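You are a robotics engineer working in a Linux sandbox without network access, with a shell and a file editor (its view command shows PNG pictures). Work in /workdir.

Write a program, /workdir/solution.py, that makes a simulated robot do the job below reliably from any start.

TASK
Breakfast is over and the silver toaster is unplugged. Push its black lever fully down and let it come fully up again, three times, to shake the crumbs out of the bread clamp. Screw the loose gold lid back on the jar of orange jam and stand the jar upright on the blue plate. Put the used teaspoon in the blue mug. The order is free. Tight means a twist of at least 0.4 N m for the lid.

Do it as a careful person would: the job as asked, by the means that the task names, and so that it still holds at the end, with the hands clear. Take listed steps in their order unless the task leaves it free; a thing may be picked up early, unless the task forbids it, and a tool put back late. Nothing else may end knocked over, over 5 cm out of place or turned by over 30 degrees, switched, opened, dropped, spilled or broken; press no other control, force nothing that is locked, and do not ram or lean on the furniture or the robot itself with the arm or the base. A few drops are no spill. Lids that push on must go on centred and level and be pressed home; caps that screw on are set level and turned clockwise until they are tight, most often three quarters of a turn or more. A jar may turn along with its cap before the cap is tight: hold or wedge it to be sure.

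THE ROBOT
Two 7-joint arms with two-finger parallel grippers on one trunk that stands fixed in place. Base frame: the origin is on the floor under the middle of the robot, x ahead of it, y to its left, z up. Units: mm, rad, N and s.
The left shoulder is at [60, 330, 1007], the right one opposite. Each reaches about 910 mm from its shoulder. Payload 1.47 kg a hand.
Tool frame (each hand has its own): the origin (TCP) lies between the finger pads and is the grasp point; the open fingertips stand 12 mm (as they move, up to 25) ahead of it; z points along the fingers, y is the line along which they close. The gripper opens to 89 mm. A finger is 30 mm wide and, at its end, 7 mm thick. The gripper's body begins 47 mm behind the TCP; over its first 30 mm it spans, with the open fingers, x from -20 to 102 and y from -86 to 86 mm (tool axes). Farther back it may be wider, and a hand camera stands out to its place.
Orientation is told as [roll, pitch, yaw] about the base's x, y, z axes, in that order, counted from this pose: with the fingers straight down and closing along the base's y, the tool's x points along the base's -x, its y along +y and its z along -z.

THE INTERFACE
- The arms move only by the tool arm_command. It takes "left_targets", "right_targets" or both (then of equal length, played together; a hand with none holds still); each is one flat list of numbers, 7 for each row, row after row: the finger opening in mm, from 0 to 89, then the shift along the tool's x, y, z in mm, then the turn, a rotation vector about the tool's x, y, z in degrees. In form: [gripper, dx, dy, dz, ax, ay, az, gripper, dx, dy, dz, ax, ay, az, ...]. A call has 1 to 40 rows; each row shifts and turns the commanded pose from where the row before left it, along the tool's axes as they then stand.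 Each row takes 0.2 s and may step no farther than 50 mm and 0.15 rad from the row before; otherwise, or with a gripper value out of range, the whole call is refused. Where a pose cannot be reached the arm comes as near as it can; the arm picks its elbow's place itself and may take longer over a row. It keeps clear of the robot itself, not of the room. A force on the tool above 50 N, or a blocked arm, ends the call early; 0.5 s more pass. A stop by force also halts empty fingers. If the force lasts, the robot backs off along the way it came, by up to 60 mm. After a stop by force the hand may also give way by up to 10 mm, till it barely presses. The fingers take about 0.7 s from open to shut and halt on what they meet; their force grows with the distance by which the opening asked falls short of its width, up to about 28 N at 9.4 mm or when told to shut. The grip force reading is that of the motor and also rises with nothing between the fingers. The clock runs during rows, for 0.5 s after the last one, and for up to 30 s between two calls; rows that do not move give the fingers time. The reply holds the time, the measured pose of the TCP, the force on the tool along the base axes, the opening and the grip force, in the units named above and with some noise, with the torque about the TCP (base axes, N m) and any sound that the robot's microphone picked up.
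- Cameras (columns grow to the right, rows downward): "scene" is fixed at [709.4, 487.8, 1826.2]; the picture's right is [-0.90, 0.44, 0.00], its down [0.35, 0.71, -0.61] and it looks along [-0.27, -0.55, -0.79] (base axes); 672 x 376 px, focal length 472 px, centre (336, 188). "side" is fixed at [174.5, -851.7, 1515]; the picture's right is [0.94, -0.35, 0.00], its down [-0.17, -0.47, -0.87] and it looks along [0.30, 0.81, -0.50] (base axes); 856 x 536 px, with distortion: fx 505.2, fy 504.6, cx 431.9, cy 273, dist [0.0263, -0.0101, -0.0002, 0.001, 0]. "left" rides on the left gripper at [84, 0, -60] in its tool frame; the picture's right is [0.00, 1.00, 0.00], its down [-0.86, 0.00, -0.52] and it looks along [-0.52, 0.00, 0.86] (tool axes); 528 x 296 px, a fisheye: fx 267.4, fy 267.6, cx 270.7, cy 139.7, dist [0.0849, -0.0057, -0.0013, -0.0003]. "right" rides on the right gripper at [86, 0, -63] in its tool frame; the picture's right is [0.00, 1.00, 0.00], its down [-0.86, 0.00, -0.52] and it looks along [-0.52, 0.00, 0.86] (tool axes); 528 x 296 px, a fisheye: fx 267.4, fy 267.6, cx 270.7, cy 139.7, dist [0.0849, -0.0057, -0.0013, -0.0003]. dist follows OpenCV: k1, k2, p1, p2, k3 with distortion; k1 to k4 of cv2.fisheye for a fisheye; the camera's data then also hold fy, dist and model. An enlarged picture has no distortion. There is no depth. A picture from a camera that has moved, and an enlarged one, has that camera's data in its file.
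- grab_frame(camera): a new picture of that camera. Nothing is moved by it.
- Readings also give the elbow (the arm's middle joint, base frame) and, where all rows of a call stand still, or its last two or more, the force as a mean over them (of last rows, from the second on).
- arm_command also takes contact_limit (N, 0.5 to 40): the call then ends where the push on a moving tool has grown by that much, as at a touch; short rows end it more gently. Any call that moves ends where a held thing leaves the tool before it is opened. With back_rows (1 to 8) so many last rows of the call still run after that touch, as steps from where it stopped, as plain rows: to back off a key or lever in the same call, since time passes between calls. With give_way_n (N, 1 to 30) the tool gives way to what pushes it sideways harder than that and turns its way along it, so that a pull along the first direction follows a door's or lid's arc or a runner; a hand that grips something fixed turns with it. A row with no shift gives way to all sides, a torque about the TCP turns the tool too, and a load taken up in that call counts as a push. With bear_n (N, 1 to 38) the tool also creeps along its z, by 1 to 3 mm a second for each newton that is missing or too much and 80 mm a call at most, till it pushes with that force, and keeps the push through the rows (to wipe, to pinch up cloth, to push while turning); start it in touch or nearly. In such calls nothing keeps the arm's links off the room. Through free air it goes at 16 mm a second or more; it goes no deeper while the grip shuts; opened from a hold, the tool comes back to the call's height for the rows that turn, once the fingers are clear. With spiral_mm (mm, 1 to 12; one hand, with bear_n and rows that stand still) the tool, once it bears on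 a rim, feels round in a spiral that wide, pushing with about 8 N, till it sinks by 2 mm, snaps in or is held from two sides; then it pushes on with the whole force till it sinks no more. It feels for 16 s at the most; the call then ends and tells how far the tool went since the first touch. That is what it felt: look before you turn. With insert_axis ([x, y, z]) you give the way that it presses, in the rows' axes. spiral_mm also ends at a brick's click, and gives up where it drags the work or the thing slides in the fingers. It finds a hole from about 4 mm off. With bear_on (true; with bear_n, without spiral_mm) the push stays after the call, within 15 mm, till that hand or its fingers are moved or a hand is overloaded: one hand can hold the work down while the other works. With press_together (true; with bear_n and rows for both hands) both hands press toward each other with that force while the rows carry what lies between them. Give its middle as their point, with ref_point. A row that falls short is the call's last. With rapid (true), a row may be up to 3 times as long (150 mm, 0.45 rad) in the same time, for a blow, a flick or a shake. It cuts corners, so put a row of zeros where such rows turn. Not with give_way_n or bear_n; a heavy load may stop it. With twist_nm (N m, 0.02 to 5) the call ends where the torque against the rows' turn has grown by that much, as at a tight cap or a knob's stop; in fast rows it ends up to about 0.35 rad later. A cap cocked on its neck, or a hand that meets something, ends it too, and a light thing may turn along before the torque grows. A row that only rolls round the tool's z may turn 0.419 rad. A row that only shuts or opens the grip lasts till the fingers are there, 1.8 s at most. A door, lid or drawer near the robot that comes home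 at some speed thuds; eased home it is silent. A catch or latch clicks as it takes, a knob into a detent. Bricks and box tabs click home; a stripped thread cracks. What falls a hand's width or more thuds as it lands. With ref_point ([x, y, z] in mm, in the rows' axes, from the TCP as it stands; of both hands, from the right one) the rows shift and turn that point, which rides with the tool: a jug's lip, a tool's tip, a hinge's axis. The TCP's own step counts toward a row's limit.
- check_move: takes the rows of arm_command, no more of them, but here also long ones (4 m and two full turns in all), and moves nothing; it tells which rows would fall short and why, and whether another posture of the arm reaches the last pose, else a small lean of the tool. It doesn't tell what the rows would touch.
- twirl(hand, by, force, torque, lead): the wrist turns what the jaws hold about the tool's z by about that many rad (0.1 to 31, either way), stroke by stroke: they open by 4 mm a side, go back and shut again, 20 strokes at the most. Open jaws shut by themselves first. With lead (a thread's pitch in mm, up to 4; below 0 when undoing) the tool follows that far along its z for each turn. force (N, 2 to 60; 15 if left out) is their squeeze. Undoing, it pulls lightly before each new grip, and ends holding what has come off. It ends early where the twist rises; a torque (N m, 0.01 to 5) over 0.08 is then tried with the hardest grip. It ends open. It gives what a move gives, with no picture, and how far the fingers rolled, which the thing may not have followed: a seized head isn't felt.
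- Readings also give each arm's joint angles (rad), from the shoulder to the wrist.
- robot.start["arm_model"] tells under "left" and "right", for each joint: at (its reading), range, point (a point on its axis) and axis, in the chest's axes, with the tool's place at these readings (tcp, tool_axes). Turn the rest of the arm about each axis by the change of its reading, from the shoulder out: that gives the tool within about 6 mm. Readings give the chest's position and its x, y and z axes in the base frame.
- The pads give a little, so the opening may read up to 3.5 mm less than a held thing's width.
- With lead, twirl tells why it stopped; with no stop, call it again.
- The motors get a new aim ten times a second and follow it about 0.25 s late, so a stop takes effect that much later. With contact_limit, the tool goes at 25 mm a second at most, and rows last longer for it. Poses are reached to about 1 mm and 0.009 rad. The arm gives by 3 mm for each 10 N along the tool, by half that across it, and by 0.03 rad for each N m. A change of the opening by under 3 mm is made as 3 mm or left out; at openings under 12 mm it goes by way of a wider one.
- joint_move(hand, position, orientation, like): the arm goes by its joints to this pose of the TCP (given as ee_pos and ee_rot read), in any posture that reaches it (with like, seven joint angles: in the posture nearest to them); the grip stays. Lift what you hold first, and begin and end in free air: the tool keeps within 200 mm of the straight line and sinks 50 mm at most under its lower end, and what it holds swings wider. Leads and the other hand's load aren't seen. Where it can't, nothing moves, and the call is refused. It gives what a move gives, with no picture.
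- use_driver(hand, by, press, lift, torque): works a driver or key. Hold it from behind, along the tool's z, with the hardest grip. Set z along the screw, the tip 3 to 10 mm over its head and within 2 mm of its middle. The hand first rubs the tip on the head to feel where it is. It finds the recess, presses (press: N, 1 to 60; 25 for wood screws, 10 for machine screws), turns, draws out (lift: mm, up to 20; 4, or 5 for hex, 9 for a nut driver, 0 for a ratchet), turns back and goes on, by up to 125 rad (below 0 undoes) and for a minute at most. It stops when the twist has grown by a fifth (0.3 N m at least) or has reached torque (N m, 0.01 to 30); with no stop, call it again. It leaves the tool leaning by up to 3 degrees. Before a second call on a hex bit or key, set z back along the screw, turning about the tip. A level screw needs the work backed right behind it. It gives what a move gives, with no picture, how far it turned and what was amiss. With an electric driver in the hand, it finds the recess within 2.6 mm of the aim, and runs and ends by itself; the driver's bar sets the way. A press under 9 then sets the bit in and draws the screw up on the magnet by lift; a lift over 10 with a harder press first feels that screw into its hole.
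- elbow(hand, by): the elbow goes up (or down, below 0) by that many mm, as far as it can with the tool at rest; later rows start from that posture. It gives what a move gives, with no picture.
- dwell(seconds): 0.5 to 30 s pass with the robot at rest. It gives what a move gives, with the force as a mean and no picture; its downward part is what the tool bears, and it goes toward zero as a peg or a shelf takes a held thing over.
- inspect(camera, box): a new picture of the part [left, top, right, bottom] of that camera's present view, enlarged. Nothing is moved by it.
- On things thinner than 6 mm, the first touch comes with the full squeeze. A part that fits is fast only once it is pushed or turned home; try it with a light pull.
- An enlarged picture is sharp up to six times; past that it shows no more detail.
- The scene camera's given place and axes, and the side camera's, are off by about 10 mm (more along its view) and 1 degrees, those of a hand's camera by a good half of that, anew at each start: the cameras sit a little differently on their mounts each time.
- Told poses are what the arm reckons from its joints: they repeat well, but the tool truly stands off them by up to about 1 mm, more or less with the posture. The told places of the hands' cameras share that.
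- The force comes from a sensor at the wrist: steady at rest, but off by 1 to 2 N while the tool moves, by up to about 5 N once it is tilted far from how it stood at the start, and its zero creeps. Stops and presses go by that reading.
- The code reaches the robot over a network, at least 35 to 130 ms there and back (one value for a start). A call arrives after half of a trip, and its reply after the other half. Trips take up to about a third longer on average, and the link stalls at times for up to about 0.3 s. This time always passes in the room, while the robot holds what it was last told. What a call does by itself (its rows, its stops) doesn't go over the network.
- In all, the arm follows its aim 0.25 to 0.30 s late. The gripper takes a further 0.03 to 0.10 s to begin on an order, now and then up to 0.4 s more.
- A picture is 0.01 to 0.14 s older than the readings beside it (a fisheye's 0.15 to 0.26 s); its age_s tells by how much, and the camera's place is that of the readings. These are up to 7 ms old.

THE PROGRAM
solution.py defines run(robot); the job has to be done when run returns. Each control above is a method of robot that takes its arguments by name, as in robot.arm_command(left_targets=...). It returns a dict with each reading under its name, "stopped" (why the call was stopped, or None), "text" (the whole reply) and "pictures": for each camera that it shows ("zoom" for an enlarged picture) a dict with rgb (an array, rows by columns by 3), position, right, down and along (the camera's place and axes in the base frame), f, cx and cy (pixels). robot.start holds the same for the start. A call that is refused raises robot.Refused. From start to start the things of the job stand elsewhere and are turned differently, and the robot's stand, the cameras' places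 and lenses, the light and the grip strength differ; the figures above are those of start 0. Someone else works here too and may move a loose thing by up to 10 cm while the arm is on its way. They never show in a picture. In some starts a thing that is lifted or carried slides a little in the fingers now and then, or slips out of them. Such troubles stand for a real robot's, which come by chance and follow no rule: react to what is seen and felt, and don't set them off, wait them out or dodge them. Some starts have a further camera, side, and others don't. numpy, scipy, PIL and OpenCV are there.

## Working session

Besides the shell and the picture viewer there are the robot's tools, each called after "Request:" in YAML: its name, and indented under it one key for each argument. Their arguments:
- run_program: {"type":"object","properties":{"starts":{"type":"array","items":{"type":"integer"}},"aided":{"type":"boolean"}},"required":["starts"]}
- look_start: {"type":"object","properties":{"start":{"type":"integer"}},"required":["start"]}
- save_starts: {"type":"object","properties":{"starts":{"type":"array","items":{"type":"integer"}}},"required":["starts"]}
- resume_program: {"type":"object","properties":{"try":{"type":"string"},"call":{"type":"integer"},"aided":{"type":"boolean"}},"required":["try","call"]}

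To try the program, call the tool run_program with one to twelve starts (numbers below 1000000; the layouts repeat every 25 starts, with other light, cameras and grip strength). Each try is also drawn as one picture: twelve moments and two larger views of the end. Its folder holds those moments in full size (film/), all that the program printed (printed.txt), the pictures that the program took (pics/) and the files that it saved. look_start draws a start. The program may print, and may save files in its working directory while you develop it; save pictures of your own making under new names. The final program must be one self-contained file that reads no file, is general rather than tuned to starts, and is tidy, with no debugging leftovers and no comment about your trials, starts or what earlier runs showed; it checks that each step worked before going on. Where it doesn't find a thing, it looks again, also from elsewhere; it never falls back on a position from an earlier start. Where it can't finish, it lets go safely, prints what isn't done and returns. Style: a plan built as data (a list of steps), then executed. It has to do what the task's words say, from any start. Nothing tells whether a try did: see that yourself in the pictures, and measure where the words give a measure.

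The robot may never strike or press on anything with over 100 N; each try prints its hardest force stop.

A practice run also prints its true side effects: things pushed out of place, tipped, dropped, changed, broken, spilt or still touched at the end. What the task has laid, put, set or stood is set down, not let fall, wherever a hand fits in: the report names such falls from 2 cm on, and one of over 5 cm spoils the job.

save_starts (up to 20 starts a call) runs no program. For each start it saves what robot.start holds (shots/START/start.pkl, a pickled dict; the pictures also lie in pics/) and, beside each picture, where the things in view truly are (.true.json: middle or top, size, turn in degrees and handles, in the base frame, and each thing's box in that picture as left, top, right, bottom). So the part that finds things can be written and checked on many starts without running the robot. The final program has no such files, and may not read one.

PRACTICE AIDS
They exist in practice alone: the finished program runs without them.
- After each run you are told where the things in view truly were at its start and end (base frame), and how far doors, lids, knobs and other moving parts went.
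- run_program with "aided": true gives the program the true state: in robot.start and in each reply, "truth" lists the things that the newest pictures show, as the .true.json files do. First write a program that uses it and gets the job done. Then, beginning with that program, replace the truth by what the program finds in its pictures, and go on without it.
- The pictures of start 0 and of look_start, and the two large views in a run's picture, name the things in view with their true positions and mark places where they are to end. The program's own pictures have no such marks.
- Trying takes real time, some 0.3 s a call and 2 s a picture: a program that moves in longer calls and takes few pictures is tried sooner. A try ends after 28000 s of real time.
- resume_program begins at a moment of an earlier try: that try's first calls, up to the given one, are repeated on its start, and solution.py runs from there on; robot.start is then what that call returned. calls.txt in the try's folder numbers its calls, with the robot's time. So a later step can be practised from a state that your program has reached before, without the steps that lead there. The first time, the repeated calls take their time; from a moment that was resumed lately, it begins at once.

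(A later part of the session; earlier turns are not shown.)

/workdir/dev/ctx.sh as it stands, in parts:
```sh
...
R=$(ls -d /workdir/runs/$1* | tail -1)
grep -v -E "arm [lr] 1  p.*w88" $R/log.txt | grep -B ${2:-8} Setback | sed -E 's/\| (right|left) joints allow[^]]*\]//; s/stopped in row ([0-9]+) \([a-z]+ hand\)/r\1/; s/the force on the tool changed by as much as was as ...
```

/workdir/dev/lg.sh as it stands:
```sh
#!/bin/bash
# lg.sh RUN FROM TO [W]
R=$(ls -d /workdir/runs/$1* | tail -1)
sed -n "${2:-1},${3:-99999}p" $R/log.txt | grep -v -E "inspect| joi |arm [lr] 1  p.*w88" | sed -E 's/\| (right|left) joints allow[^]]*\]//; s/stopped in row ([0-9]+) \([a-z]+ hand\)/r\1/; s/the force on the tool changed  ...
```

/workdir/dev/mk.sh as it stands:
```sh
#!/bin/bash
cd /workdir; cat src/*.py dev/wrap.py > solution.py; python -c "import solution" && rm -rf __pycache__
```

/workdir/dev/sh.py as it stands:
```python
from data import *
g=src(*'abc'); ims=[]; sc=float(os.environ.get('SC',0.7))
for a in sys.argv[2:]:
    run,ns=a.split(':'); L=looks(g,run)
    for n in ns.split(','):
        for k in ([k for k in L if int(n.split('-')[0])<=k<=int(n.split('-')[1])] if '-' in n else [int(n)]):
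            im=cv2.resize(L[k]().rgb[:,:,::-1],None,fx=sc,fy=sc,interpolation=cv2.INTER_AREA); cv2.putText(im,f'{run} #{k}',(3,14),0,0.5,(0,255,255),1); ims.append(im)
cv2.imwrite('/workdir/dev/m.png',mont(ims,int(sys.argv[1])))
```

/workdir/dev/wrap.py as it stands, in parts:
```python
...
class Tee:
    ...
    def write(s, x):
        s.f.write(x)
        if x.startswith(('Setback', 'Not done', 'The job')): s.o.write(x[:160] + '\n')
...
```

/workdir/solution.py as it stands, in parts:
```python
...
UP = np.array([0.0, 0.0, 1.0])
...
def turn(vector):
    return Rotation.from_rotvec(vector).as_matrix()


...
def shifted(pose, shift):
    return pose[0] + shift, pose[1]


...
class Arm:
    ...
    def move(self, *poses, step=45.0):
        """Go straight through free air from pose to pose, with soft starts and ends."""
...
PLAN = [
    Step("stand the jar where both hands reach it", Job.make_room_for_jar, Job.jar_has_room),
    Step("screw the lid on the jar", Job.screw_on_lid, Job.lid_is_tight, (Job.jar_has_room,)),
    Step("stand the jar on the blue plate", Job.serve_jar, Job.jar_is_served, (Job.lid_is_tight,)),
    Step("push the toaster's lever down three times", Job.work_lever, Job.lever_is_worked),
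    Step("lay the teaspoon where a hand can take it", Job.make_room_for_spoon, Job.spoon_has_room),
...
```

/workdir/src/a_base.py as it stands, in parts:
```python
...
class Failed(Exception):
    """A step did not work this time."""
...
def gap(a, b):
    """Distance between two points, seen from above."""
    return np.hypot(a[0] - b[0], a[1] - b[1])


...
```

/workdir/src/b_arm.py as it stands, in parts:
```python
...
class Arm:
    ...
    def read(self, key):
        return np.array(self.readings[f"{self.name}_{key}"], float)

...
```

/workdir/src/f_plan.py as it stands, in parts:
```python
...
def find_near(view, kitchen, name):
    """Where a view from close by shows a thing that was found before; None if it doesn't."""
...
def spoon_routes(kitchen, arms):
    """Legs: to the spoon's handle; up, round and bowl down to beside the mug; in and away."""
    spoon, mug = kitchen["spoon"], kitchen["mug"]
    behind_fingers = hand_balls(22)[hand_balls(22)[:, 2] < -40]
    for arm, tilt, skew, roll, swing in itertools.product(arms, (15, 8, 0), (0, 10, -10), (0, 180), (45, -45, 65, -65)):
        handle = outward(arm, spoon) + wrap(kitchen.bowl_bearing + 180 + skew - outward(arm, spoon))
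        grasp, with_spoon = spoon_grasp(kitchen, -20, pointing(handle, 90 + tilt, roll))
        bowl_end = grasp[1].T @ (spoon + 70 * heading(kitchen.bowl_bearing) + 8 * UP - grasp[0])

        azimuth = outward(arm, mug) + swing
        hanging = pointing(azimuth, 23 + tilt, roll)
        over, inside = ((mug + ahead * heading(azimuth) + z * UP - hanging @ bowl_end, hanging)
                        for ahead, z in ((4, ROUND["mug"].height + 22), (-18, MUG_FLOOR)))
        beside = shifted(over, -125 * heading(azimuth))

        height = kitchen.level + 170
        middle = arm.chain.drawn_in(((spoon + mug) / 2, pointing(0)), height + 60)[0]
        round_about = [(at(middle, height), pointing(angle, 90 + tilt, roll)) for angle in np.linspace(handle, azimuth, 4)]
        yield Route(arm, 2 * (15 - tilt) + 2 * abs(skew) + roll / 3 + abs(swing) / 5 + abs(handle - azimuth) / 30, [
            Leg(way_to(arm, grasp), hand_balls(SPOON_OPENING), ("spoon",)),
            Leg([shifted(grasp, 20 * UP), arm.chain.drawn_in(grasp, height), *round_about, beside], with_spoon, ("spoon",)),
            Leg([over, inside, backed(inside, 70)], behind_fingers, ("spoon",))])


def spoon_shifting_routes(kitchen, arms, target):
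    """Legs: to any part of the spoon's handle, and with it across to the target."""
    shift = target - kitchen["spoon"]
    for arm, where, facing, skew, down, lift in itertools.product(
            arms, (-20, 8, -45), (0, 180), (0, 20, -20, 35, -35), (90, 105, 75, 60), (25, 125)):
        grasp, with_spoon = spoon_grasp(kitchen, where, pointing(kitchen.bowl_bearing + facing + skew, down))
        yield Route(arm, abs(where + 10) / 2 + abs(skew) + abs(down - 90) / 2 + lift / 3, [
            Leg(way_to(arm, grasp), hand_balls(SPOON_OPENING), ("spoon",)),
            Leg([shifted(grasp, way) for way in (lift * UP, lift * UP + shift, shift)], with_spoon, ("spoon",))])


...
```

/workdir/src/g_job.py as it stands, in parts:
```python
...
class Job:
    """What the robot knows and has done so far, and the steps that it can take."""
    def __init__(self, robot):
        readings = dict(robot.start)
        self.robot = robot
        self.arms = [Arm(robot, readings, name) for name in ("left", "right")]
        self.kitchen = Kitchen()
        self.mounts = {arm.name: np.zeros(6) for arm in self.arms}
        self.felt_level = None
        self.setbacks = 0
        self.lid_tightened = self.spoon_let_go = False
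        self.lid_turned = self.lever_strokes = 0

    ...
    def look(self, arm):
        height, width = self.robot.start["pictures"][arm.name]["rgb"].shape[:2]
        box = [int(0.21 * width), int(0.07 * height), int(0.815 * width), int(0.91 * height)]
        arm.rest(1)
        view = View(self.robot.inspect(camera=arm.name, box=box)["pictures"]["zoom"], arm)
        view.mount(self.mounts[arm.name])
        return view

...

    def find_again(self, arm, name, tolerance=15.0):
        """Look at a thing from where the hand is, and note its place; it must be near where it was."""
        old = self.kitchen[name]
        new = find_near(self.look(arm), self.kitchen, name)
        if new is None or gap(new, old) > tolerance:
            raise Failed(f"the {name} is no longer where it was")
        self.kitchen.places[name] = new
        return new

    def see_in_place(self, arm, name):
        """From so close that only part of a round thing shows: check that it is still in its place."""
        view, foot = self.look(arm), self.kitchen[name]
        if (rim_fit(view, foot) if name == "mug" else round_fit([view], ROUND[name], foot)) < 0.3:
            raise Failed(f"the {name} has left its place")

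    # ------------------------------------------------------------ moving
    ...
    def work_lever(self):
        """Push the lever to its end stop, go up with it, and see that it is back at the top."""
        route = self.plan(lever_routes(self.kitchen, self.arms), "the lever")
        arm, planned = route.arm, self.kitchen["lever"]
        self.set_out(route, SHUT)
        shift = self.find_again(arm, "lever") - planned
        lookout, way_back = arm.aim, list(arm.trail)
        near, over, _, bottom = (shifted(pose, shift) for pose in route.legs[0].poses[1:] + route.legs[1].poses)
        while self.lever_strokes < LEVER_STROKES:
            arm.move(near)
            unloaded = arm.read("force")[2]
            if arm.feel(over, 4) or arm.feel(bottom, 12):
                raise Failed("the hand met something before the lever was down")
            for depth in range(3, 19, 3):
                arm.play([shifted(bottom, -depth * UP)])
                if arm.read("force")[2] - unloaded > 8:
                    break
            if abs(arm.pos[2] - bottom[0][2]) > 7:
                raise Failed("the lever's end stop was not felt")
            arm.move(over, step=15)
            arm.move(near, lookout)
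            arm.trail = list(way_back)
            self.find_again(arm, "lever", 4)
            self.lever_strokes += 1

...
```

Request:
run_program:
  starts: [43,42,46]
  aided: true

```text
start 43: the program ran to its end; ended at 566 s after 306 calls; force stops 0; side effects: none; picture: runs/018_start43/film.png
truly, at the start (base frame, mm): toaster lever middle [881.0, 120.0, 1041.0], slid to -0.0 (shut 0.0, open 76.0); apricot jam jar middle [802.0, -115.0, 966.0], turned -13.0 degrees; side plate top [516.0, 269.0, 921.0], turned -92.0 degrees; teaspoon middle [435.0, -170.0, 922.0], turned -172.0 degrees; mug blue top [711.0, 7.0, 922.0], turned 119.0 degrees; lid middle [500.0, 70.0, 922.0], turned -90.0 degrees; side plate middle [516.0, 269.0, 925.0], turned -92.0 degrees
truly, at the end (base frame, mm): toaster lever middle [881.0, 120.0, 1041.0], slid to -0.0 (shut 0.0, open 76.0); apricot jam jar middle [802.0, -115.0, 966.0], turned -13.0 degrees; side plate top [516.0, 269.0, 921.0], turned -92.0 degrees; teaspoon middle [507.0, -205.0, 922.0], turned -167.0 degrees; mug blue top [711.0, 7.0, 922.0], turned 119.0 degrees; third tripod leg middle [405.0, 635.0, 958.0], turned to 2.7 degrees (shut 0.0, open 52.0); second tripod leg middle [408.0, 622.0, 928.0], turned to 2.2 degrees (shut 0.0, open 52.0); first tripod leg middle [404.0, 665.0, 930.0], turned to 7.7 degrees (shut 0.0, open 52.0); side plate middle [516.0, 269.0, 925.0], turned -92.0 degrees
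truly, parts that move: toaster lever slides from 0 (shut) to 76 (open) mm: -0 at the start, -0 to -0 on the way, -0 at the end; third tripod leg turns from 0 (shut) to 52 (open) degrees: 2.7 at the start, 2.7 to 2.7 on the way, 2.7 at the end; second tripod leg turns from 0 (shut) to 52 (open) degrees: 2.2 at the start, 2.2 to 2.2 on the way, 2.2 at the end; first tripod leg turns from 0 (shut) to 52 (open) degrees: 7.7 at the start, 7.7 to 7.7 on the way, 7.7 at the end; kettle switch turns from 0 (shut) to 14 (open) degrees: 0 at the start, 0 to 0 on the way, 0 at the end; kettle lid turns from 0 (shut) to 82 (open) degrees: -0 at the start, -0 to -0 on the way, -0 at the end; toaster browning dial turns from 0 (shut) to 250 (open) degrees: 100 at the start, 100 to 100 on the way, 100 at the end; toaster cancel button slides from 0 (shut) to 2 (open) mm: -0 at the start, -0 to -0 on the way, -0 at the end
Setback
Setback
Setback
Setback
Setback flipped

start 42: the program ran to its end; ended at 480 s after 262 calls; force stops 0; side effects: none; picture: runs/018_start42/film.png
truly, at the start (base frame, mm): toaster lever middle [881.0, 70.0, 1041.0], slid to -0.0 (shut 0.0, open 76.0); apricot jam jar middle [660.0, -30.0, 966.0], turned -123.0 degrees; side plate top [480.0, 222.0, 921.0], turned 28.0 degrees; teaspoon middle [512.0, -392.0, 922.0], turned -120.0 degrees; mug blue top [440.0, -239.0, 922.0], turned 26.0 degrees; mug middle [456.0, -231.0, 962.0], turned 26.0 degrees; side plate middle [480.0, 222.0, 925.0], turned 28.0 degrees; lid middle [500.0, 20.0, 922.0], turned -90.0 degrees
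truly, at the end (base frame, mm): toaster lever middle [881.0, 70.0, 1041.0], slid to -0.0 (shut 0.0, open 76.0); apricot jam jar middle [660.0, -30.0, 966.0], turned -123.0 degrees; side plate top [480.0, 222.0, 921.0], turned 28.0 degrees; teaspoon middle [639.0, -244.0, 922.0], turned -121.0 degrees; mug blue top [440.0, -239.0, 922.0], turned 26.0 degrees; third tripod leg middle [405.0, 585.0, 958.0], turned to 2.7 degrees (shut 0.0, open 52.0); second tripod leg middle [408.0, 572.0, 928.0], turned to 2.2 degrees (shut 0.0, open 52.0); mug middle [456.0, -231.0, 962.0], turned 26.0 degrees; first tripod leg middle [404.0, 615.0, 930.0], turned to 7.7 degrees (shut 0.0, open 52.0)
truly, parts that move: toaster lever slides from 0 (shut) to 76 (open) mm: -0 at the start, -0 to -0 on the way, -0 at the end; third tripod leg turns from 0 (shut) to 52 (open) degrees: 2.7 at the start, 2.7 to 2.7 on the way, 2.7 at the end; second tripod leg turns from 0 (shut) to 52 (open) degrees: 2.2 at the start, 2.2 to 2.2 on the way, 2.2 at the end; first tripod leg turns from 0 (shut) to 52 (open) degrees: 7.7 at the start, 7.7 to 7.7 on the way, 7.7 at the end; kettle lid turns from 0 (shut) to 82 (open) degrees: -0 at the start, -0 to -0 on the way, -0 at the end; kettle switch turns from 0 (shut) to 14 (open) degrees: 0 at the start, 0 to 0 on the way, 0 at the end; toaster browning dial turns from 0 (shut) to 250 (open) degrees: 100 at the start, 100 to 100 on the way, 100 at the end; toaster cancel button slides from 0 (shut) to 2 (open) mm: -0 at the start, -0 to -0 on the way, -0 at the end
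Setback
Setback
Setback
Setback flipped

start 46: the program ran to its end; ended at 587 s after 330 calls; force stops 0; side effects: none; picture: runs/018_start46/film.png
truly, at the start (base frame, mm): toaster lever middle [831.0, 70.0, 1041.0], slid to -0.0 (shut 0.0, open 76.0); apricot jam jar middle [716.0, -80.0, 966.0], turned -154.0 degrees; side plate top [431.0, 353.0, 921.0], turned -109.0 degrees; teaspoon middle [619.0, -113.0, 922.0], turned 76.0 degrees; mug blue top [487.0, -144.0, 922.0], turned 78.0 degrees; lid middle [450.0, 20.0, 922.0], turned -90.0 degrees; mug middle [491.0, -127.0, 962.0], turned 78.0 degrees; side plate middle [431.0, 353.0, 925.0], turned -109.0 degrees
truly, at the end (base frame, mm): toaster lever middle [831.0, 70.0, 1041.0], slid to -0.0 (shut 0.0, open 76.0); apricot jam jar middle [716.0, -80.0, 966.0], turned -154.0 degrees; side plate top [431.0, 353.0, 921.0], turned -109.0 degrees; teaspoon middle [648.0, -243.0, 922.0], turned 87.0 degrees; mug blue top [487.0, -144.0, 922.0], turned 78.0 degrees; third tripod leg middle [355.0, 585.0, 958.0], turned to 2.7 degrees (shut 0.0, open 52.0); second tripod leg middle [358.0, 572.0, 928.0], turned to 2.2 degrees (shut 0.0, open 52.0); side plate middle [431.0, 353.0, 925.0], turned -109.0 degrees; first tripod leg middle [354.0, 615.0, 930.0], turned to 7.7 degrees (shut 0.0, open 52.0); phone tripod middle [541.0, 610.0, 948.0], turned 97.0 degrees
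truly, parts that move: toaster lever slides from 0 (shut) to 76 (open) mm: -0 at the start, -0 to -0 on the way, -0 at the end; third tripod leg turns from 0 (shut) to 52 (open) degrees: 2.7 at the start, 2.7 to 2.7 on the way, 2.7 at the end; second tripod leg turns from 0 (shut) to 52 (open) degrees: 2.2 at the start, 2.2 to 2.2 on the way, 2.2 at the end; first tripod leg turns from 0 (shut) to 52 (open) degrees: 7.7 at the start, 7.7 to 7.7 on the way, 7.7 at the end; kettle switch turns from 0 (shut) to 14 (open) degrees: 0 at the start, 0 to 0 on the way, 0 at the end; toaster browning dial turns from 0 (shut) to 250 (open) degrees: 100 at the start, 100 to 100 on the way, 100 at the end; kettle lid turns from 0 (shut) to 82 (open) degrees: -0 at the start, -0 to -0 on the way, -0 at the end; toaster cancel button slides from 0 (shut) to 2 (open) mm: -0 at the start, -0 to -0 on the way, -0 at the end
Setback
Setback
Setback flipped
```

```bash
cd /workdir; for s in 43 42 46; do echo "--- $s"; grep -E "STEP|Setback|near|==     spoon|w[0-9]\.[0-9] .*|STOP" runs/018_start$s/log.txt | grep -v "w0\.[0-9]" | awk '!(/^#/ && p && !/STOP/){print} {p=/^#/}' | sed -E 's/\| (right|left) joints allow[^]]*\]//; s/stopped in row ([0-9]+) \([a-z]+ hand\)/r\1/; s/the force on the tool changed by as much as was asked.*/touch/; s/; the commanded pose.*//; s/, /,/g; s/ T\[[^]]*\]//' | cut -c1-120; done
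```

```text
--- 43
==     spoon [437.0,-169.2,917.3] err [2.0,0.8]
==     spoon [437.5,-169.0,914.8] err [2.5,1.0]
== STEP shift 0
== near spoon [436.5,-170.5,914.8] err [1.5,-0.5]
== near spoon [437.0,-170.5,914.8] err [2.0,-0.5]
#54 113s arm l 7 {'contact_limit': 3} p[415.5,-173.7,944.4] F[0.4,-0.1,0.5] w21.6 STOP r5: touch
Setback 0 the fingers missed the spoon
==     spoon [508.8,-200.9,914.8] err [1.8,0.1]
== STEP shift 1
== near spoon [507.8,-200.4,914.8] err [0.8,0.6]
== near spoon [506.8,-199.9,914.8] err [-0.2,1.1]
#109 206s arm r 7 {'contact_limit': 3} p[556.3,-188.4,945.9] F[0.1,0.5,1.9] w21.6 STOP r5: touch
Setback 1 the fingers missed the spoon
==     spoon [506.8,-198.8,914.8] err [1.8,0.2]
== STEP shift 2
== near spoon [509.3,-198.8,914.8] err [4.3,0.2]
== near spoon None
Setback 2 the spoon is no longer where it was
==     spoon [506.5,-198.8,914.8] err [1.5,0.2]
== STEP shift 3
== near spoon None
Setback 3 the spoon is no longer where it was
==     spoon [506.6,-198.6,914.8] err [1.6,0.4]
== STEP flipped
== near spoon [505.6,-197.1,914.8] err [0.6,1.9]
== near spoon [504.6,-197.6,914.8] err [-0.4,1.4]
#250 471s arm r 7 {'contact_limit': 3} p[530.1,-194.2,943.0] F[0.3,0.2,0.8] w21.6 STOP r6: touch
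== near mug None
Setback flipped the mug is no longer where it was
#263 489s arm r 13  p[553.5,-119.4,1084.9] F[0.5,0.2,0.2] w2.9  
#269 499s arm r 13 {'contact_limit': 3} p[530.9,-194.7,947.0] F[0.6,0.1,0.1] w2.9 STOP r12: touch
==     spoon [508.5,-204.1,914.8] err [1.5,0.9]
--- 42
==     spoon [512.7,-390.3,914.2] err [0.7,1.7]
==     spoon [512.3,-390.6,914.6] err [0.3,1.4]
== STEP shift 0
== near spoon [512.3,-391.1,914.6] err [0.3,0.9]
== near spoon [512.3,-392.6,914.6] err [0.3,-0.6]
#54 110s arm r 7 {'contact_limit': 3} p[502.6,-410.8,944.1] F[-0.1,-0.5,1.2] w22.5 STOP r6: touch
#59 120s arm r 16 {'contact_limit': 3} p[629.8,-258.3,945.5] F[0.1,-0.6,1.3] w6.3 STOP r15: touch
== STEP OK
==     spoon [639.3,-243.6,914.6] err [0.3,0.4]
== STEP shift 1
== near spoon [638.8,-245.1,914.6] err [-0.2,-1.1]
== near spoon None
Setback 1 the spoon is no longer where it was
==     spoon [638.6,-245.0,914.6] err [-0.4,-1.0]
== STEP shift 2
== near spoon [638.6,-245.5,914.6] err [-0.4,-1.5]
== near spoon None
Setback 2 the spoon is no longer where it was
==     spoon [638.9,-244.3,914.6] err [-0.1,-0.3]
== STEP shift 3
Setback 3 there is no way to bring the spoon out in the open
==     spoon [639.2,-243.8,914.6] err [0.2,0.2]
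== STEP flipped
== near spoon None
Setback flipped the spoon is no longer where it was
==     spoon [639.2,-243.6,914.6] err [0.2,0.4]
--- 46
==     spoon [618.9,-111.3,917.4] err [-0.1,1.7]
==     spoon [619.6,-112.8,914.2] err [0.6,0.2]
== STEP shift 0
== near spoon [619.6,-109.3,914.2] err [0.6,3.7]
== near spoon [619.6,-109.8,914.2] err [0.6,3.2]
#54 109s arm r 7 {'contact_limit': 3} p[618.1,-113.4,944.8] F[-0.4,0.1,0.5] w21.8 STOP r5: touch
#59 118s arm r 16 {'contact_limit': 3} p[638.9,-244.6,945.8] F[-0.1,0.0,0.6] w5.9 STOP r14: touch
== STEP OK
==     spoon [638.9,-242.9,914.2] err [-0.1,1.1]
== STEP shift 1
== near spoon [638.9,-242.9,914.2] err [-0.1,1.1]
== near spoon [638.9,-240.9,914.2] err [-0.1,3.1]
#109 213s arm r 7 {'contact_limit': 3} p[628.6,-291.0,945.8] F[-0.2,0.0,1.0] w21.8 STOP r4: touch
Setback 1 the fingers missed the spoon
==     spoon [640.4,-242.7,914.2] err [0.4,1.3]
== STEP shift 2
== near spoon [640.4,-241.7,914.2] err [0.4,2.3]
== near spoon [640.4,-239.2,914.2] err [0.4,4.8]
#164 305s arm r 7 {'contact_limit': 3} p[643.0,-237.3,943.6] F[-1.0,0.2,1.0] w21.8 STOP r6: touch
#169 312s arm r 16 {'contact_limit': 3} p[642.3,-238.7,944.4] F[-0.1,0.2,0.3] w6.2 STOP r15: touch
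== STEP OK
==     spoon [641.6,-240.7,914.2] err [-0.4,1.3]
== STEP shift 3
== near spoon [643.1,-239.2,914.2] err [1.1,2.8]
== near spoon [643.1,-241.2,914.2] err [1.1,0.8]
#219 400s arm r 7 {'contact_limit': 3} p[644.1,-297.6,944.9] F[-1.0,0.2,1.0] w21.8 STOP r5: touch
Setback 3 the fingers missed the spoon
==     spoon [647.9,-241.4,914.2] err [-0.1,0.6]
== STEP flipped
== near spoon [647.9,-238.9,914.2] err [-0.1,3.1]
== near spoon [647.9,-238.4,914.2] err [-0.1,3.6]
#274 494s arm r 7 {'contact_limit': 3} p[647.0,-264.7,943.7] F[-1.0,0.1,1.1] w21.8 STOP r6: touch
== near mug None
Setback flipped the mug is no longer where it was
#287 514s arm r 13  p[567.0,-192.9,1084.7] F[0.0,0.3,-0.4] w8.2  
==     spoon [648.3,-241.2,914.2] err [0.3,1.8]
```

```bash
cd /workdir/dev; for s in 43 42; do grep -B1 "near spoon None" ../runs/018_start$s/log.txt | grep inspect | tr '\n' ' '; echo; done; A=$(grep -B1 "near spoon None" ../runs/018_start43/log.txt | grep inspect | sed 's/#//; s/ .*//' | paste -sd,); B=$(grep -B1 "near spoon None" ../runs/018_start42/log.txt | grep inspect | sed 's/#//; s/ .*//' | paste -sd,); SC=0.55 python sh.py 5 018_start43:$A 018_start42:$B
```

```text
#160 inspect left #202 inspect right 
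#105 inspect right #150 inspect right #226 inspect right 
```

View /workdir/dev/m.png

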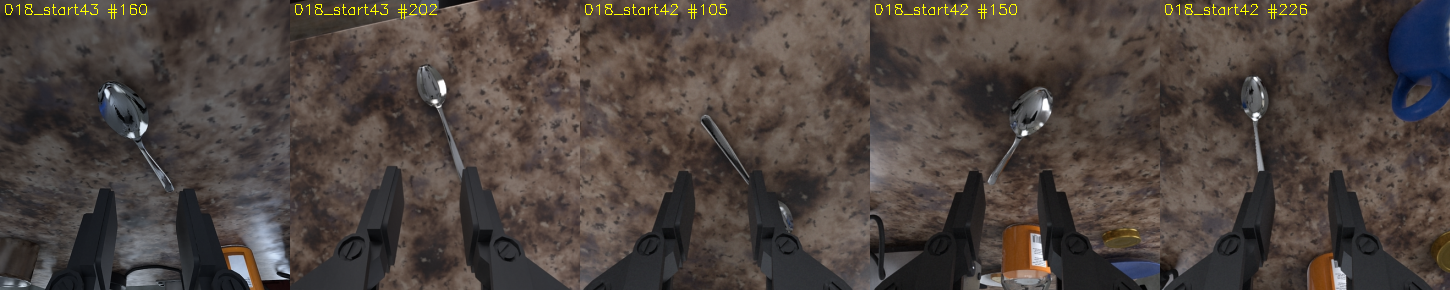

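```bash
cd /workdir && python - <<'E'
def sub(f,a,b,n=1):
    s=open(f).read(); assert s.count(a)==n,(f,a,s.count(a)); open(f,'w').write(s.replace(a,b))
P,J,M='src/f_plan.py','src/g_job.py','src/h_main.py'
sub(P,'for arm, tilt, skew, roll, swing in itertools.product(arms, (15, 8, 0), (0, 10, -10), (0, 180), (45','for arm, tilt, skew, swing in itertools.product(arms, (15, 8, 0), (0, 10, -10), (45')
sub(P,' + tilt, roll)',' + tilt)',3)
sub(P,' + roll / 3','')
sub(P,'(-20, 8, -45)','(-20, 8, -32)')
sub(J,'''        self.setbacks = 0
''','''        self.setbacks, self.missed_at = 0, {}
''')
sub(J,'''    def find_again(self, arm, name, tolerance=15.0):
        """Look at a thing from where the hand is, and note its place; it must be near where it was."""
        old = self.kitchen[name]
        new = find_near(self.look(arm), self.kitchen, name)
        if new is None or gap(new, old) > tolerance:
            raise Failed(f"the {name} is no longer where it was")
        self.kitchen.places[name] = new
        return new
''','''    def miss(self, name):
        """A close look doesn't show a thing: a setback, unless a new survey has since found it right there again."""
        place, before = self.kitchen[name], self.missed_at.get(name)
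        if before is None or gap(place, before) > 8:
            self.missed_at[name] = place
            raise Failed(f"the {name} is not seen where it was")

    def find_again(self, arm, name):
        """Look at a thing from where the hand is, and note its place; it must be near where it was."""
        new = find_near(self.look(arm), self.kitchen, name)
        if new is None or gap(new, self.kitchen[name]) > 15:
            self.miss(name)
        else:
            self.kitchen.places[name] = new
        return self.kitchen[name]
''')
sub(J,'''            raise Failed(f"the {name} has left its place")
''','''            self.miss(name)
''')
sub(J,'''            self.find_again(arm, "lever", 4)
''','''            self.find_again(arm, "lever")
''')
E
cd dev; time OMP_NUM_THREADS=1 python t_spl.py 12; grep -h "near lever" ../runs/01[5-7]*/log.txt | sed 's/.*err//' | tr -d '[],' | awk '{if($1>a)a=$1; if($1<b)b=$1; if($2>c)c=$2; if($2<d)d=$2} END{print a,b,c,d,NR}'
```

```text
300 direct 268 fallback 31
(7, 10, False, False, [529.0, -265.0], 127, 'mug rel', -111, 22)
4.0 -1.4 2.4 -1.0 96
real	3m33.341s
user	6m56.030s
sys	0m0.605s
```

```bash
cd /workdir && python - <<'E'
def sub(f,a,b,n=1):
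    s=open(f).read(); assert s.count(a)==n,(f,a,s.count(a)); open(f,'w').write(s.replace(a,b))
J='src/g_job.py'
sub(J,'def find_again(self, arm, name):','def find_again(self, arm, name, tolerance=15.0):')
sub(J,'self.kitchen[name]) > 15:','self.kitchen[name]) > tolerance:')
sub(J,'''            self.find_again(arm, "lever")
''','''            self.find_again(arm, "lever", 4)
''')
E
cat > dev/force_lid.py <<'E'

_run0 = _run
def _run(robot):
    jx = [t for t in robot.start['truth'] if t['name'] == 'apricot jam jar'][0]['centre'][0]
    mode = {552: 'tilt8', 617: 'stroke', 464: 'seated', 556: 'high', 631: 'tilt16'}[int(jx)]; print('== MODE', mode)
    del PLAN[2:]; used = []
    grasp, seat = Job.grasp, Job.seat_lid
    def grasp2(self, arm, name):
        if name == 'lid' and not used:
            if mode.startswith('tilt') and not self.lid_turned:
                used.append(1); a = arm.aim; R = a[1] @ turn([0, np.radians(int(mode[4:])), 0]); tip = a[0] + 16 * a[1][:, 2]
                arm.move((tip - 16 * R[:, 2] + 2 * UP, R)); grasp(self, arm, name); arm.move(shifted(arm.aim, 10 * UP)); return
            if mode == 'high': used.append(1); arm.move(shifted(arm.aim, 5 * UP))
            if mode == 'stroke' and self.lid_turned > 50: used.append(1); raise Failed('forced')
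        grasp(self, arm, name)
    def seat2(self, arm, s):
        seat(self, arm, s)
        if mode == 'seated' and not used: used.append(1); arm.load = None; raise Failed('forced')
    Job.grasp, Job.seat_lid = grasp2, seat2
    _run0(robot)
E
dev/mk.sh; cat dev/force_lid.py >> solution.py
```

```text
(no output)
```

Request:
run_program:
  starts: [50,52,53,54,57]
  aided: true

```text
start 50: the program ran to its end; ended at 448 s after 229 calls; force stops 0; side effects: none; picture: runs/019_start50/film.png
truly, at the start (base frame, mm): toaster lever middle [881.0, 70.0, 1041.0], slid to -0.0 (shut 0.0, open 76.0); apricot jam jar middle [552.0, -107.0, 966.0], turned 132.0 degrees; side plate top [470.0, 205.0, 921.0], turned -168.0 degrees; teaspoon middle [430.0, -412.0, 922.0], turned -80.0 degrees; mug blue top [713.0, -156.0, 922.0], turned 72.0 degrees; side plate middle [470.0, 205.0, 925.0], turned -168.0 degrees; lid middle [500.0, 20.0, 922.0], turned -90.0 degrees
truly, at the end (base frame, mm): toaster lever middle [881.0, 70.0, 1041.0], slid to -0.0 (shut 0.0, open 76.0); apricot jam jar middle [547.0, -108.0, 966.0], turned 128.0 degrees; side plate top [470.0, 205.0, 921.0], turned -168.0 degrees; teaspoon middle [430.0, -412.0, 922.0], turned -80.0 degrees; mug blue top [713.0, -156.0, 922.0], turned 72.0 degrees; third tripod leg middle [405.0, 585.0, 958.0], turned to 2.7 degrees (shut 0.0, open 52.0); second tripod leg middle [408.0, 572.0, 928.0], turned to 2.2 degrees (shut 0.0, open 52.0); first tripod leg middle [404.0, 615.0, 930.0], turned to 7.7 degrees (shut 0.0, open 52.0)
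truly, parts that move: toaster lever slides from 0 (shut) to 76 (open) mm: -0 at the start, -0 to -0 on the way, -0 at the end; third tripod leg turns from 0 (shut) to 52 (open) degrees: 2.7 at the start, 2.7 to 2.7 on the way, 2.7 at the end; second tripod leg turns from 0 (shut) to 52 (open) degrees: 2.2 at the start, 2.2 to 2.2 on the way, 2.2 at the end; first tripod leg turns from 0 (shut) to 52 (open) degrees: 7.7 at the start, 7.7 to 7.7 on the way, 7.7 at the end; kettle lid turns from 0 (shut) to 82 (open) degrees: -0 at the start, -0 to -0 on the way, -0 at the end; kettle switch turns from 0 (shut) to 14 (open) degrees: 0 at the start, 0 to 0 on the way, 0 at the end; toaster browning dial turns from 0 (shut) to 250 (open) degrees: 100 at the start, 100 to 100 on the way, 100 at the end; toaster cancel button slides from 0 (shut) to 2 (open) mm: -0 at the start, -0 to -0 on the way, -0 at the end
Setback: the lid did not settle on the jar's neck
The job is done.

start 52: the program ran to its end; ended at 454 s after 260 calls; force stops 0; side effects: none; picture: runs/019_start52/film.png
truly, at the start (base frame, mm): toaster lever middle [831.0, 20.0, 1041.0], slid to -0.0 (shut 0.0, open 76.0); apricot jam jar middle [617.0, -96.0, 966.0], turned 20.0 degrees; side plate top [415.0, 163.0, 921.0], turned -13.0 degrees; teaspoon middle [462.0, -287.0, 922.0], turned 91.0 degrees; mug blue top [466.0, -477.0, 922.0], turned -139.0 degrees; third tripod leg middle [355.0, 535.0, 958.0], turned to 2.7 degrees (shut 0.0, open 52.0); first tripod leg middle [354.0, 565.0, 930.0], turned to 7.7 degrees (shut 0.0, open 52.0); second tripod leg middle [358.0, 522.0, 928.0], turned to 2.2 degrees (shut 0.0, open 52.0); phone tripod middle [541.0,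 560.0, 948.0], turned 97.0 degrees; tripod extension middle [590.0, 565.0, 951.0], slid to 0.0 (shut 0.0, open 150.0); tripod thumb screw middle [678.0, 604.0, 956.0], turned to 0.0 degrees (shut 0.0, open 120.0); phone clamp jaw middle [714.0, 580.0, 991.0], slid to -0.0 (shut 0.0, open 28.0); tripod head middle [703.0, 578.0, 947.0], turned to 85.0 degrees (shut 0.0, open 85.0); lid middle [450.0, -30.0, 922.0], turned -90.0 degrees
truly, at the end (base frame, mm): toaster lever middle [831.0, 20.0, 1041.0], slid to -0.0 (shut 0.0, open 76.0); apricot jam jar middle [617.0, -97.0, 966.0], turned 21.0 degrees; side plate top [415.0, 163.0, 921.0], turned -13.0 degrees; teaspoon middle [462.0, -287.0, 922.0], turned 91.0 degrees; mug blue top [466.0, -477.0, 922.0], turned -139.0 degrees; third tripod leg middle [355.0, 535.0, 958.0], turned to 2.7 degrees (shut 0.0, open 52.0); mug middle [452.0, -489.0, 962.0], turned -139.0 degrees; second tripod leg middle [358.0, 522.0, 928.0], turned to 2.2 degrees (shut 0.0, open 52.0); first tripod leg middle [354.0, 565.0, 930.0], turned to 7.7 degrees (shut 0.0, open 52.0); phone tripod middle [541.0, 560.0, 948.0], turned 97.0 degrees
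truly, parts that move: toaster lever slides from 0 (shut) to 76 (open) mm: -0 at the start, -0 to -0 on the way, -0 at the end; third tripod leg turns from 0 (shut) to 52 (open) degrees: 2.7 at the start, 2.7 to 2.7 on the way, 2.7 at the end; first tripod leg turns from 0 (shut) to 52 (open) degrees: 7.7 at the start, 7.7 to 7.7 on the way, 7.7 at the end; second tripod leg turns from 0 (shut) to 52 (open) degrees: 2.2 at the start, 2.2 to 2.2 on the way, 2.2 at the end; tripod extension slides from 0 (shut) to 150 (open) mm: 0 at the start, 0 to 0 on the way, 0 at the end; tripod thumb screw turns from 0 (shut) to 120 (open) degrees: 0 at the start, 0 to 0 on the way, 0 at the end; phone clamp jaw slides from 0 (shut) to 28 (open) mm: -0 at the start, -0 to -0 on the way, -0 at the end; tripod head turns from 0 (shut) to 85 (open) degrees: 85 at the start, 85 to 85 on the way, 85 at the end
Setback: forced
Setback: the jar is not seen where it was
The job is done.

start 53: the program ran to its end; ended at 390 s after 215 calls; force stops 0; side effects: none; picture: runs/019_start53/film.png
truly, at the start (base frame, mm): toaster lever middle [881.0, 70.0, 1041.0], slid to -0.0 (shut 0.0, open 76.0); apricot jam jar middle [464.0, 134.0, 966.0], turned -179.0 degrees; side plate top [491.0, 312.0, 921.0], turned 88.0 degrees; teaspoon middle [682.0, -100.0, 922.0], turned 78.0 degrees; mug blue top [472.0, -186.0, 922.0], turned -176.0 degrees; mug middle [454.0, -187.0, 962.0], turned -176.0 degrees; lid middle [500.0, 20.0, 922.0], turned -90.0 degrees
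truly, at the end (base frame, mm): toaster lever middle [881.0, 70.0, 1041.0], slid to -0.0 (shut 0.0, open 76.0); apricot jam jar middle [466.0, 133.0, 966.0], turned 179.0 degrees; side plate top [491.0, 312.0, 921.0], turned 88.0 degrees; teaspoon middle [682.0, -100.0, 922.0], turned 78.0 degrees; mug blue top [472.0, -186.0, 922.0], turned -176.0 degrees; third tripod leg middle [405.0, 585.0, 958.0], turned to 2.7 degrees (shut 0.0, open 52.0); second tripod leg middle [408.0, 572.0, 928.0], turned to 2.2 degrees (shut 0.0, open 52.0); first tripod leg middle [404.0, 615.0, 930.0], turned to 7.7 degrees (shut 0.0, open 52.0); side plate middle [491.0, 312.0, 925.0], turned 88.0 degrees; lid middle [466.0, 133.0, 1015.0], turned -177.0 degrees; mug middle [454.0, -187.0, 962.0], turned -176.0 degrees
truly, parts that move: toaster lever slides from 0 (shut) to 76 (open) mm: -0 at the start, -0 to -0 on the way, -0 at the end; third tripod leg turns from 0 (shut) to 52 (open) degrees: 2.7 at the start, 2.7 to 2.7 on the way, 2.7 at the end; second tripod leg turns from 0 (shut) to 52 (open) degrees: 2.2 at the start, 2.2 to 2.2 on the way, 2.2 at the end; first tripod leg turns from 0 (shut) to 52 (open) degrees: 7.7 at the start, 7.7 to 7.7 on the way, 7.7 at the end; kettle switch turns from 0 (shut) to 14 (open) degrees: 0 at the start, 0 to 0 on the way, 0 at the end; toaster browning dial turns from 0 (shut) to 250 (open) degrees: 100 at the start, 100 to 100 on the way, 100 at the end; toaster cancel button slides from 0 (shut) to 2 (open) mm: -0 at the start, -0 to -0 on the way, -0 at the end; tripod extension slides from 0 (shut) to 150 (open) mm: 0 at the start, 0 to 0 on the way, 0 at the end
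Setback: forced
The job is done.

start 54: the program ran to its end; ended at 784 s after 404 calls; force stops 0; side effects: jam jar/cap on the floor; picture: runs/019_start54/film.png
truly, at the start (base frame, mm): toaster lever middle [831.0, 120.0, 1041.0], slid to -0.0 (shut 0.0, open 76.0); apricot jam jar middle [556.0, -75.0, 966.0], turned -38.0 degrees; side plate top [421.0, 359.0, 921.0], turned -83.0 degrees; teaspoon middle [468.0, -240.0, 922.0], turned 147.0 degrees; mug blue top [738.0, -223.0, 922.0], turned -89.0 degrees; lid middle [450.0, 70.0, 922.0], turned -90.0 degrees; side plate middle [421.0, 359.0, 925.0], turned -83.0 degrees
truly, at the end (base frame, mm): toaster lever middle [831.0, 120.0, 1041.0], slid to -0.0 (shut 0.0, open 76.0); apricot jam jar middle [449.0, 71.0, 966.0], turned -36.0 degrees; side plate top [421.0, 359.0, 921.0], turned -83.0 degrees; teaspoon middle [468.0, -240.0, 922.0], turned 147.0 degrees; mug blue top [738.0, -223.0, 922.0], turned -89.0 degrees; side plate middle [421.0, 359.0, 925.0], turned -83.0 degrees; third tripod leg middle [355.0, 635.0, 958.0], turned to 2.7 degrees (shut 0.0, open 52.0); second tripod leg middle [358.0, 622.0, 928.0], turned to 2.2 degrees (shut 0.0, open 52.0); first tripod leg middle [354.0, 665.0, 930.0], turned to 7.7 degrees (shut 0.0, open 52.0)
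truly, parts that move: toaster lever slides from 0 (shut) to 76 (open) mm: -0 at the start, -0 to -0 on the way, -0 at the end; third tripod leg turns from 0 (shut) to 52 (open) degrees: 2.7 at the start, 2.7 to 2.7 on the way, 2.7 at the end; second tripod leg turns from 0 (shut) to 52 (open) degrees: 2.2 at the start, 2.2 to 2.2 on the way, 2.2 at the end; first tripod leg turns from 0 (shut) to 52 (open) degrees: 7.7 at the start, 7.7 to 7.7 on the way, 7.7 at the end; kettle switch turns from 0 (shut) to 14 (open) degrees: 0 at the start, 0 to 0 on the way, 0 at the end; kettle lid turns from 0 (shut) to 82 (open) degrees: -0 at the start, -0 to -0 on the way, -0 at the end; toaster browning dial turns from 0 (shut) to 250 (open) degrees: 100 at the start, 100 to 100 on the way, 100 at the end; toaster cancel button slides from 0 (shut) to 2 (open) mm: -0 at the start, -0 to -0 on the way, -0 at the end
Setback: the lid did not settle on the jar's neck
Setback: the jar is not seen where it was
Setback: the lid did not settle on the jar's neck
Setback: the lid was not found
Setback: the lid was not found
Setback: the lid was not found
Setback: the lid was not found
Not done: stand the jar where both hands reach it; screw the lid on the jar

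start 57: the program ran to its end; ended at 458 s after 237 calls; force stops 0; side effects: none; picture: runs/019_start57/film.png
truly, at the start (base frame, mm): toaster lever middle [881.0, 70.0, 1041.0], slid to -0.0 (shut 0.0, open 76.0); apricot jam jar middle [631.0, -138.0, 966.0], turned 99.0 degrees; side plate top [466.0, 256.0, 921.0], turned 18.0 degrees; teaspoon middle [446.0, -305.0, 922.0], turned 123.0 degrees; mug blue top [579.0, -367.0, 922.0], turned 13.0 degrees; side plate middle [466.0, 256.0, 925.0], turned 18.0 degrees; lid middle [500.0, 20.0, 922.0], turned -90.0 degrees; mug middle [596.0, -363.0, 962.0], turned 13.0 degrees
truly, at the end (base frame, mm): toaster lever middle [881.0, 70.0, 1041.0], slid to -0.0 (shut 0.0, open 76.0); apricot jam jar middle [630.0, -141.0, 966.0], turned 100.0 degrees; side plate top [466.0, 256.0, 921.0], turned 18.0 degrees; teaspoon middle [446.0, -305.0, 922.0], turned 123.0 degrees; mug blue top [579.0, -367.0, 922.0], turned 13.0 degrees; third tripod leg middle [405.0, 585.0, 958.0], turned to 2.7 degrees (shut 0.0, open 52.0); second tripod leg middle [408.0, 572.0, 928.0], turned to 2.2 degrees (shut 0.0, open 52.0); first tripod leg middle [404.0, 615.0, 930.0], turned to 7.7 degrees (shut 0.0, open 52.0); side plate middle [466.0, 256.0, 925.0], turned 18.0 degrees; mug middle [596.0, -363.0, 962.0], turned 13.0 degrees
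truly, parts that move: toaster lever slides from 0 (shut) to 76 (open) mm: -0 at the start, -0 to -0 on the way, -0 at the end; third tripod leg turns from 0 (shut) to 52 (open) degrees: 2.7 at the start, 2.7 to 2.7 on the way, 2.7 at the end; second tripod leg turns from 0 (shut) to 52 (open) degrees: 2.2 at the start, 2.2 to 2.2 on the way, 2.2 at the end; first tripod leg turns from 0 (shut) to 52 (open) degrees: 7.7 at the start, 7.7 to 7.7 on the way, 7.7 at the end; kettle lid turns from 0 (shut) to 82 (open) degrees: -0 at the start, -0 to -0 on the way, -0 at the end; kettle switch turns from 0 (shut) to 14 (open) degrees: 0 at the start, 0 to 0 on the way, 0 at the end; toaster browning dial turns from 0 (shut) to 250 (open) degrees: 100 at the start, 100 to 100 on the way, 100 at the end; toaster cancel button slides from 0 (shut) to 2 (open) mm: -0 at the start, -0 to -0 on the way, -0 at the end
Setback: the lid did not settle on the jar's neck
The job is done.
```

```bash
cd /workdir; F='s/ T\[[^]]*\]//; s/\{.contact_limit.: ([0-9.]+)\}/cl\1/'; dev/lg.sh 019_start54 1 99999 170 | sed -E "$F" | awk '/STEP screw/{c++} c>=1' | grep -v -E "==     (plate|mug|lever|spoon)" | head -100
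```

```text
== STEP screw the lid on the jar
#45 97s arm r 6  p[450.9,70.7,1047.0] F[0.1,-0.2,0.3] w88.8  
== near lid [451.7,71.0,914.3] err [1.7,1.0]
#48 102s arm r 14 cl4 p[451.4,71.4,992.7] F[0.4,-0.2,-0.1] w88.8  
== near lid [451.4,70.7,914.3] err [1.4,0.7]
#51 106s arm r 14 cl4 p[451.2,71.2,938.4] F[0.0,-0.4,0.1] w88.8  
== inplace lid 0.82
#55 110s arm r 1  p[451.6,71.4,942.7] F[-0.5,-0.4,0.4] w60.8  
#56 112s arm r 7  p[451.1,71.1,1065.1] F[-0.1,0.1,0.2] w60.8  
#57 115s arm r 13  p[613.1,-93.9,1064.1] F[-0.1,0.0,-0.2] w60.8  
#60 122s arm l 6  p[510.6,20.4,1025.5] F[2.6,-5.4,-0.7] w88.8  
== near jar [556.2,-76.6,914.3] err [0.2,-1.6]
#63 128s arm l 21 cl4 p[543.4,-47.7,1000.0] F[2.6,-5.2,-1.0] w88.8  
== near jar [556.9,-78.1,914.3] err [0.9,-3.1]
#66 132s arm l 10 cl4 p[555.0,-71.5,972.5] F[2.5,-5.6,-0.5] w88.8  
== inplace jar 0.55
#69 134s arm l 1  p[555.1,-71.3,972.7] F[2.3,-5.5,-0.8] w71.2  
#70 136s arm r 4  p[558.4,-76.5,1064.6] F[0.2,0.0,0.0] w60.8  
#71 136s arm r 1  p[558.4,-76.8,1052.7] F[0.3,-0.2,0.6] w60.8  
#72 139s arm r 16 cl9 p[559.4,-76.6,1040.4] F[0.3,0.3,1.3] w60.8 STOP r12: touch
#73 157s arm r 5 {'bear_n': 10,'spiral_mm': 7} p[553.9,-79.6,1036.8] F[1.3,0.5,8.7] w60.4   the right tool went since the first touch: [-4.5,-3.0,-2.7]
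#74 158s arm r 1  p[554.3,-78.9,1036.8] F[1.3,0.3,3.7] w60.4  
#75 158s arm r 1  p[554.3,-79.0,1036.8] F[1.5,0.8,1.1] w60.4  
#76 176s arm r 5 {'bear_n': 10,'spiral_mm': 7} p[552.9,-80.3,1036.9] F[10.0,2.9,7.7] w60.4   the right tool went since the first touch: [-1.5,-1.5,0.0
#77 176s arm r 1  p[554.4,-79.3,1036.6] F[2.6,0.1,5.2] w60.4  
#78 177s arm r 1  p[554.6,-79.2,1036.6] F[2.4,0.7,0.8] w60.4  
#79 178s arm r 1  p[555.4,-78.8,1036.2] F[1.5,0.9,0.4] w60.4  
#80 195s arm r 5 {'bear_n': 10,'spiral_mm': 7} p[554.0,-81.4,1036.7] F[6.8,5.9,8.0] w60.4   the right tool went since the first touch: [-1.7,-3.2,0.2]
#81 196s arm r 1  p[555.0,-80.7,1036.4] F[2.0,2.8,4.2] w60.4  
#82 197s arm r 1  p[555.2,-80.0,1036.3] F[0.2,1.5,2.3] w60.4  
#83 198s arm r 1  p[555.1,-80.0,1036.2] F[0.5,1.4,2.7] w60.4  
#84 198s arm r 1  p[555.6,-79.0,1036.2] F[0.5,0.9,0.9] w60.4  
Setback: the lid did not settle on the jar's neck
#86 200s arm l 2  p[543.7,-47.0,999.2] F[2.3,-5.6,-0.7] w88.8  
#87 202s arm l 3  p[510.9,21.9,1026.2] F[2.8,-5.7,-0.3] w88.8  
#88 203s arm l 6  p[510.8,22.1,1190.1] F[2.8,-5.5,-0.3] w88.8  
#91 210s arm r 1  p[558.2,-77.4,1050.1] F[-0.2,0.0,-5.1] w60.4  
#92 211s arm r 1  p[558.1,-77.3,1063.0] F[0.3,0.2,-4.6] w60.4  
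#93 212s arm r 4  p[613.4,-94.2,1063.6] F[-0.2,0.1,-4.3] w60.4  
#94 216s arm r 15  p[450.9,70.0,1064.3] F[0.1,0.0,-4.5] w60.4  
#95 218s arm r 39 cl3 p[450.8,71.0,1036.3] F[0.1,0.4,-3.0] w60.4 STOP r11: touch
#96 220s arm r 1  p[450.9,71.0,1036.4] F[0.2,0.2,0.1] w85.6  
#97 221s arm r 2  p[451.5,70.5,1090.4] F[0.3,0.1,-0.1] w85.6  
#98 222s arm r 5  p[409.7,27.7,1189.3] F[-0.1,0.3,0.1] w85.6  
== SURVEY level 914.3 bowl 147 handle 270
==     lid [449.7,71.7,1006.3] err [0.7,-0.3]
==     jar [449.7,71.7,914.3] err [0.7,-0.3]
== STEP screw the lid on the jar
#135 290s arm l 6  p[394.4,161.5,1025.9] F[2.1,-5.7,-0.6] w88.8  
== near jar [449.7,70.2,914.3] err [0.7,-1.8]
#138 296s arm l 21 cl4 p[434.1,96.8,999.9] F[2.5,-5.7,-0.4] w88.8  
== near jar [449.7,68.7,914.3] err [0.7,-3.3]
#141 300s arm l 10 cl4 p[446.5,74.6,972.4] F[2.4,-5.5,-0.4] w88.8  
== inplace jar 0.3
Setback: the jar is not seen where it was
#144 302s arm l 2  p[433.1,97.5,1000.2] F[2.1,-5.8,-0.5] w88.8  
#145 303s arm l 3  p[394.3,162.3,1025.9] F[2.0,-5.7,-0.9] w88.8  
#146 305s arm l 6  p[394.5,162.4,1190.3] F[2.4,-6.0,-0.7] w88.8  
== SURVEY level 914.3 bowl 147 handle 270
==     jar [448.9,71.7,914.3] err [-0.1,-0.3]
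==     lid [448.9,71.7,1006.3] err [-0.1,-0.3]
== STEP screw the lid on the jar
#184 376s arm l 6  p[393.7,161.6,1025.6] F[2.2,-5.3,-0.5] w88.8  
== near jar [448.9,70.2,914.3] err [-0.1,-1.8]
#187 382s arm l 21 cl4 p[433.3,96.8,999.7] F[2.2,-5.6,-0.2] w88.8  
== near jar [449.2,69.3,914.3] err [0.2,-2.7]
#190 386s arm l 10 cl4 p[446.9,74.9,972.6] F[2.5,-5.7,-0.5] w88.8  
== inplace jar 0.31
#193 388s arm l 1  p[446.8,75.1,972.8] F[2.7,-5.4,-0.4] w71.2  
#196 392s arm r 3  p[435.0,57.2,1138.7] F[0.4,1.0,0.4] w88.3  
== near lid [448.9,72.4,1006.3] err [-0.1,1.4]
#199 397s arm r 15 cl4 p[449.4,72.2,1083.4] F[0.2,1.0,0.5] w88.3  
== near lid [448.5,72.1,1006.3] err [-0.5,1.1]
#202 401s arm r 14 cl4 p[449.6,72.3,1028.8] F[0.6,0.7,0.2] w88.3  
== inplace lid 0.76
#205 404s arm r 1  p[449.4,72.1,1028.7] F[0.6,0.5,0.3] w60.4  
#206 405s arm r 2  p[450.0,70.5,1039.4] F[3.4,0.7,-19.7] w60.4  
#207 406s arm r 1  p[449.9,70.5,1044.8] F[5.7,0.3,-27.0] w60.4  
#208 407s arm r 1  p[449.7,69.2,1045.7] F[5.2,1.8,-26.8] w60.4  
#209 408s arm r 1  p[450.0,69.5,1050.0] F[4.8,1.6,-27.9] w60.4  
#210 411s arm r 16 cl9 p[449.1,72.3,1035.8] F[-1.0,-1.0,-5.1] w60.4  
#211 429s arm r 5 {'bear_n': 10,'spiral_mm': 7} p[445.2,73.6,1029.3] F[2.4,-4.8,8.3] w60.4   the right tool went since the first touch: [-4.2,0.1,-0.4]
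#212 430s arm r 1  p[444.7,69.8,1036.3] F[8.1,0.8,-7.9] w60.4  
#213 430s arm r 1  p[445.6,68.9,1041.3] F[7.2,1.1,-13.3] w60.0  
#214 431s arm r 1  p[446.4,68.7,1044.7] F[7.0,1.9,-18.5] w60.0  
#215 432s arm r 1  p[447.1,69.0,1046.9] F[7.1,1.7,-22.1] w60.0  
#216 450s arm r 5 {'bear_n': 10,'spiral_mm': 7} p[442.7,70.9,1031.5] F[10.1,-0.6,6.8] w60.0   the right tool went since the first touch: [-3.5,-1.7,0.8
#217 451s arm r 1  p[443.7,70.2,1041.2] F[8.1,1.4,-1.4] w60.0  
#218 452s arm r 1  p[441.0,71.4,1052.7] F[0.5,0.4,-0.3] w60.0  
#219 453s arm r 1  p[438.6,70.8,1066.2] F[0.8,0.1,-0.7] w60.0  
#220 454s arm r 1  p[436.8,70.1,1080.5] F[0.4,0.6,-0.2] w60.0  
#221 473s arm r 5 {'bear_n': 10,'spiral_mm': 7} p[436.4,72.0,1038.8] F[3.3,2.8,8.2] w60.0   the right tool went since the first touch: [-1.4,0.3,-3.0]
#222 474s arm r 1  p[434.0,71.4,1049.3] F[0.6,0.2,0.0] w60.0  
#223 475s arm r 1  p[431.5,71.5,1064.5] F[0.2,0.7,0.1] w60.0  
#224 476s arm r 1  p[429.1,70.6,1077.9] F[0.6,0.2,-0.2] w60.0  
#225 477s arm r 1  p[427.9,69.8,1091.4] F[0.7,0.5,-0.1] w60.0  
#226 478s arm r 1  p[428.1,69.8,1091.9] F[0.5,0.5,0.1] w72.0  
Setback: the lid did not settle on the jar's neck
#228 480s arm l 2  p[433.4,97.7,999.9] F[2.5,-5.4,0.0] w88.3  
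#229 482s arm l 3  p[394.4,162.4,1025.8] F[2.4,-5.7,-0.4] w88.3  
```

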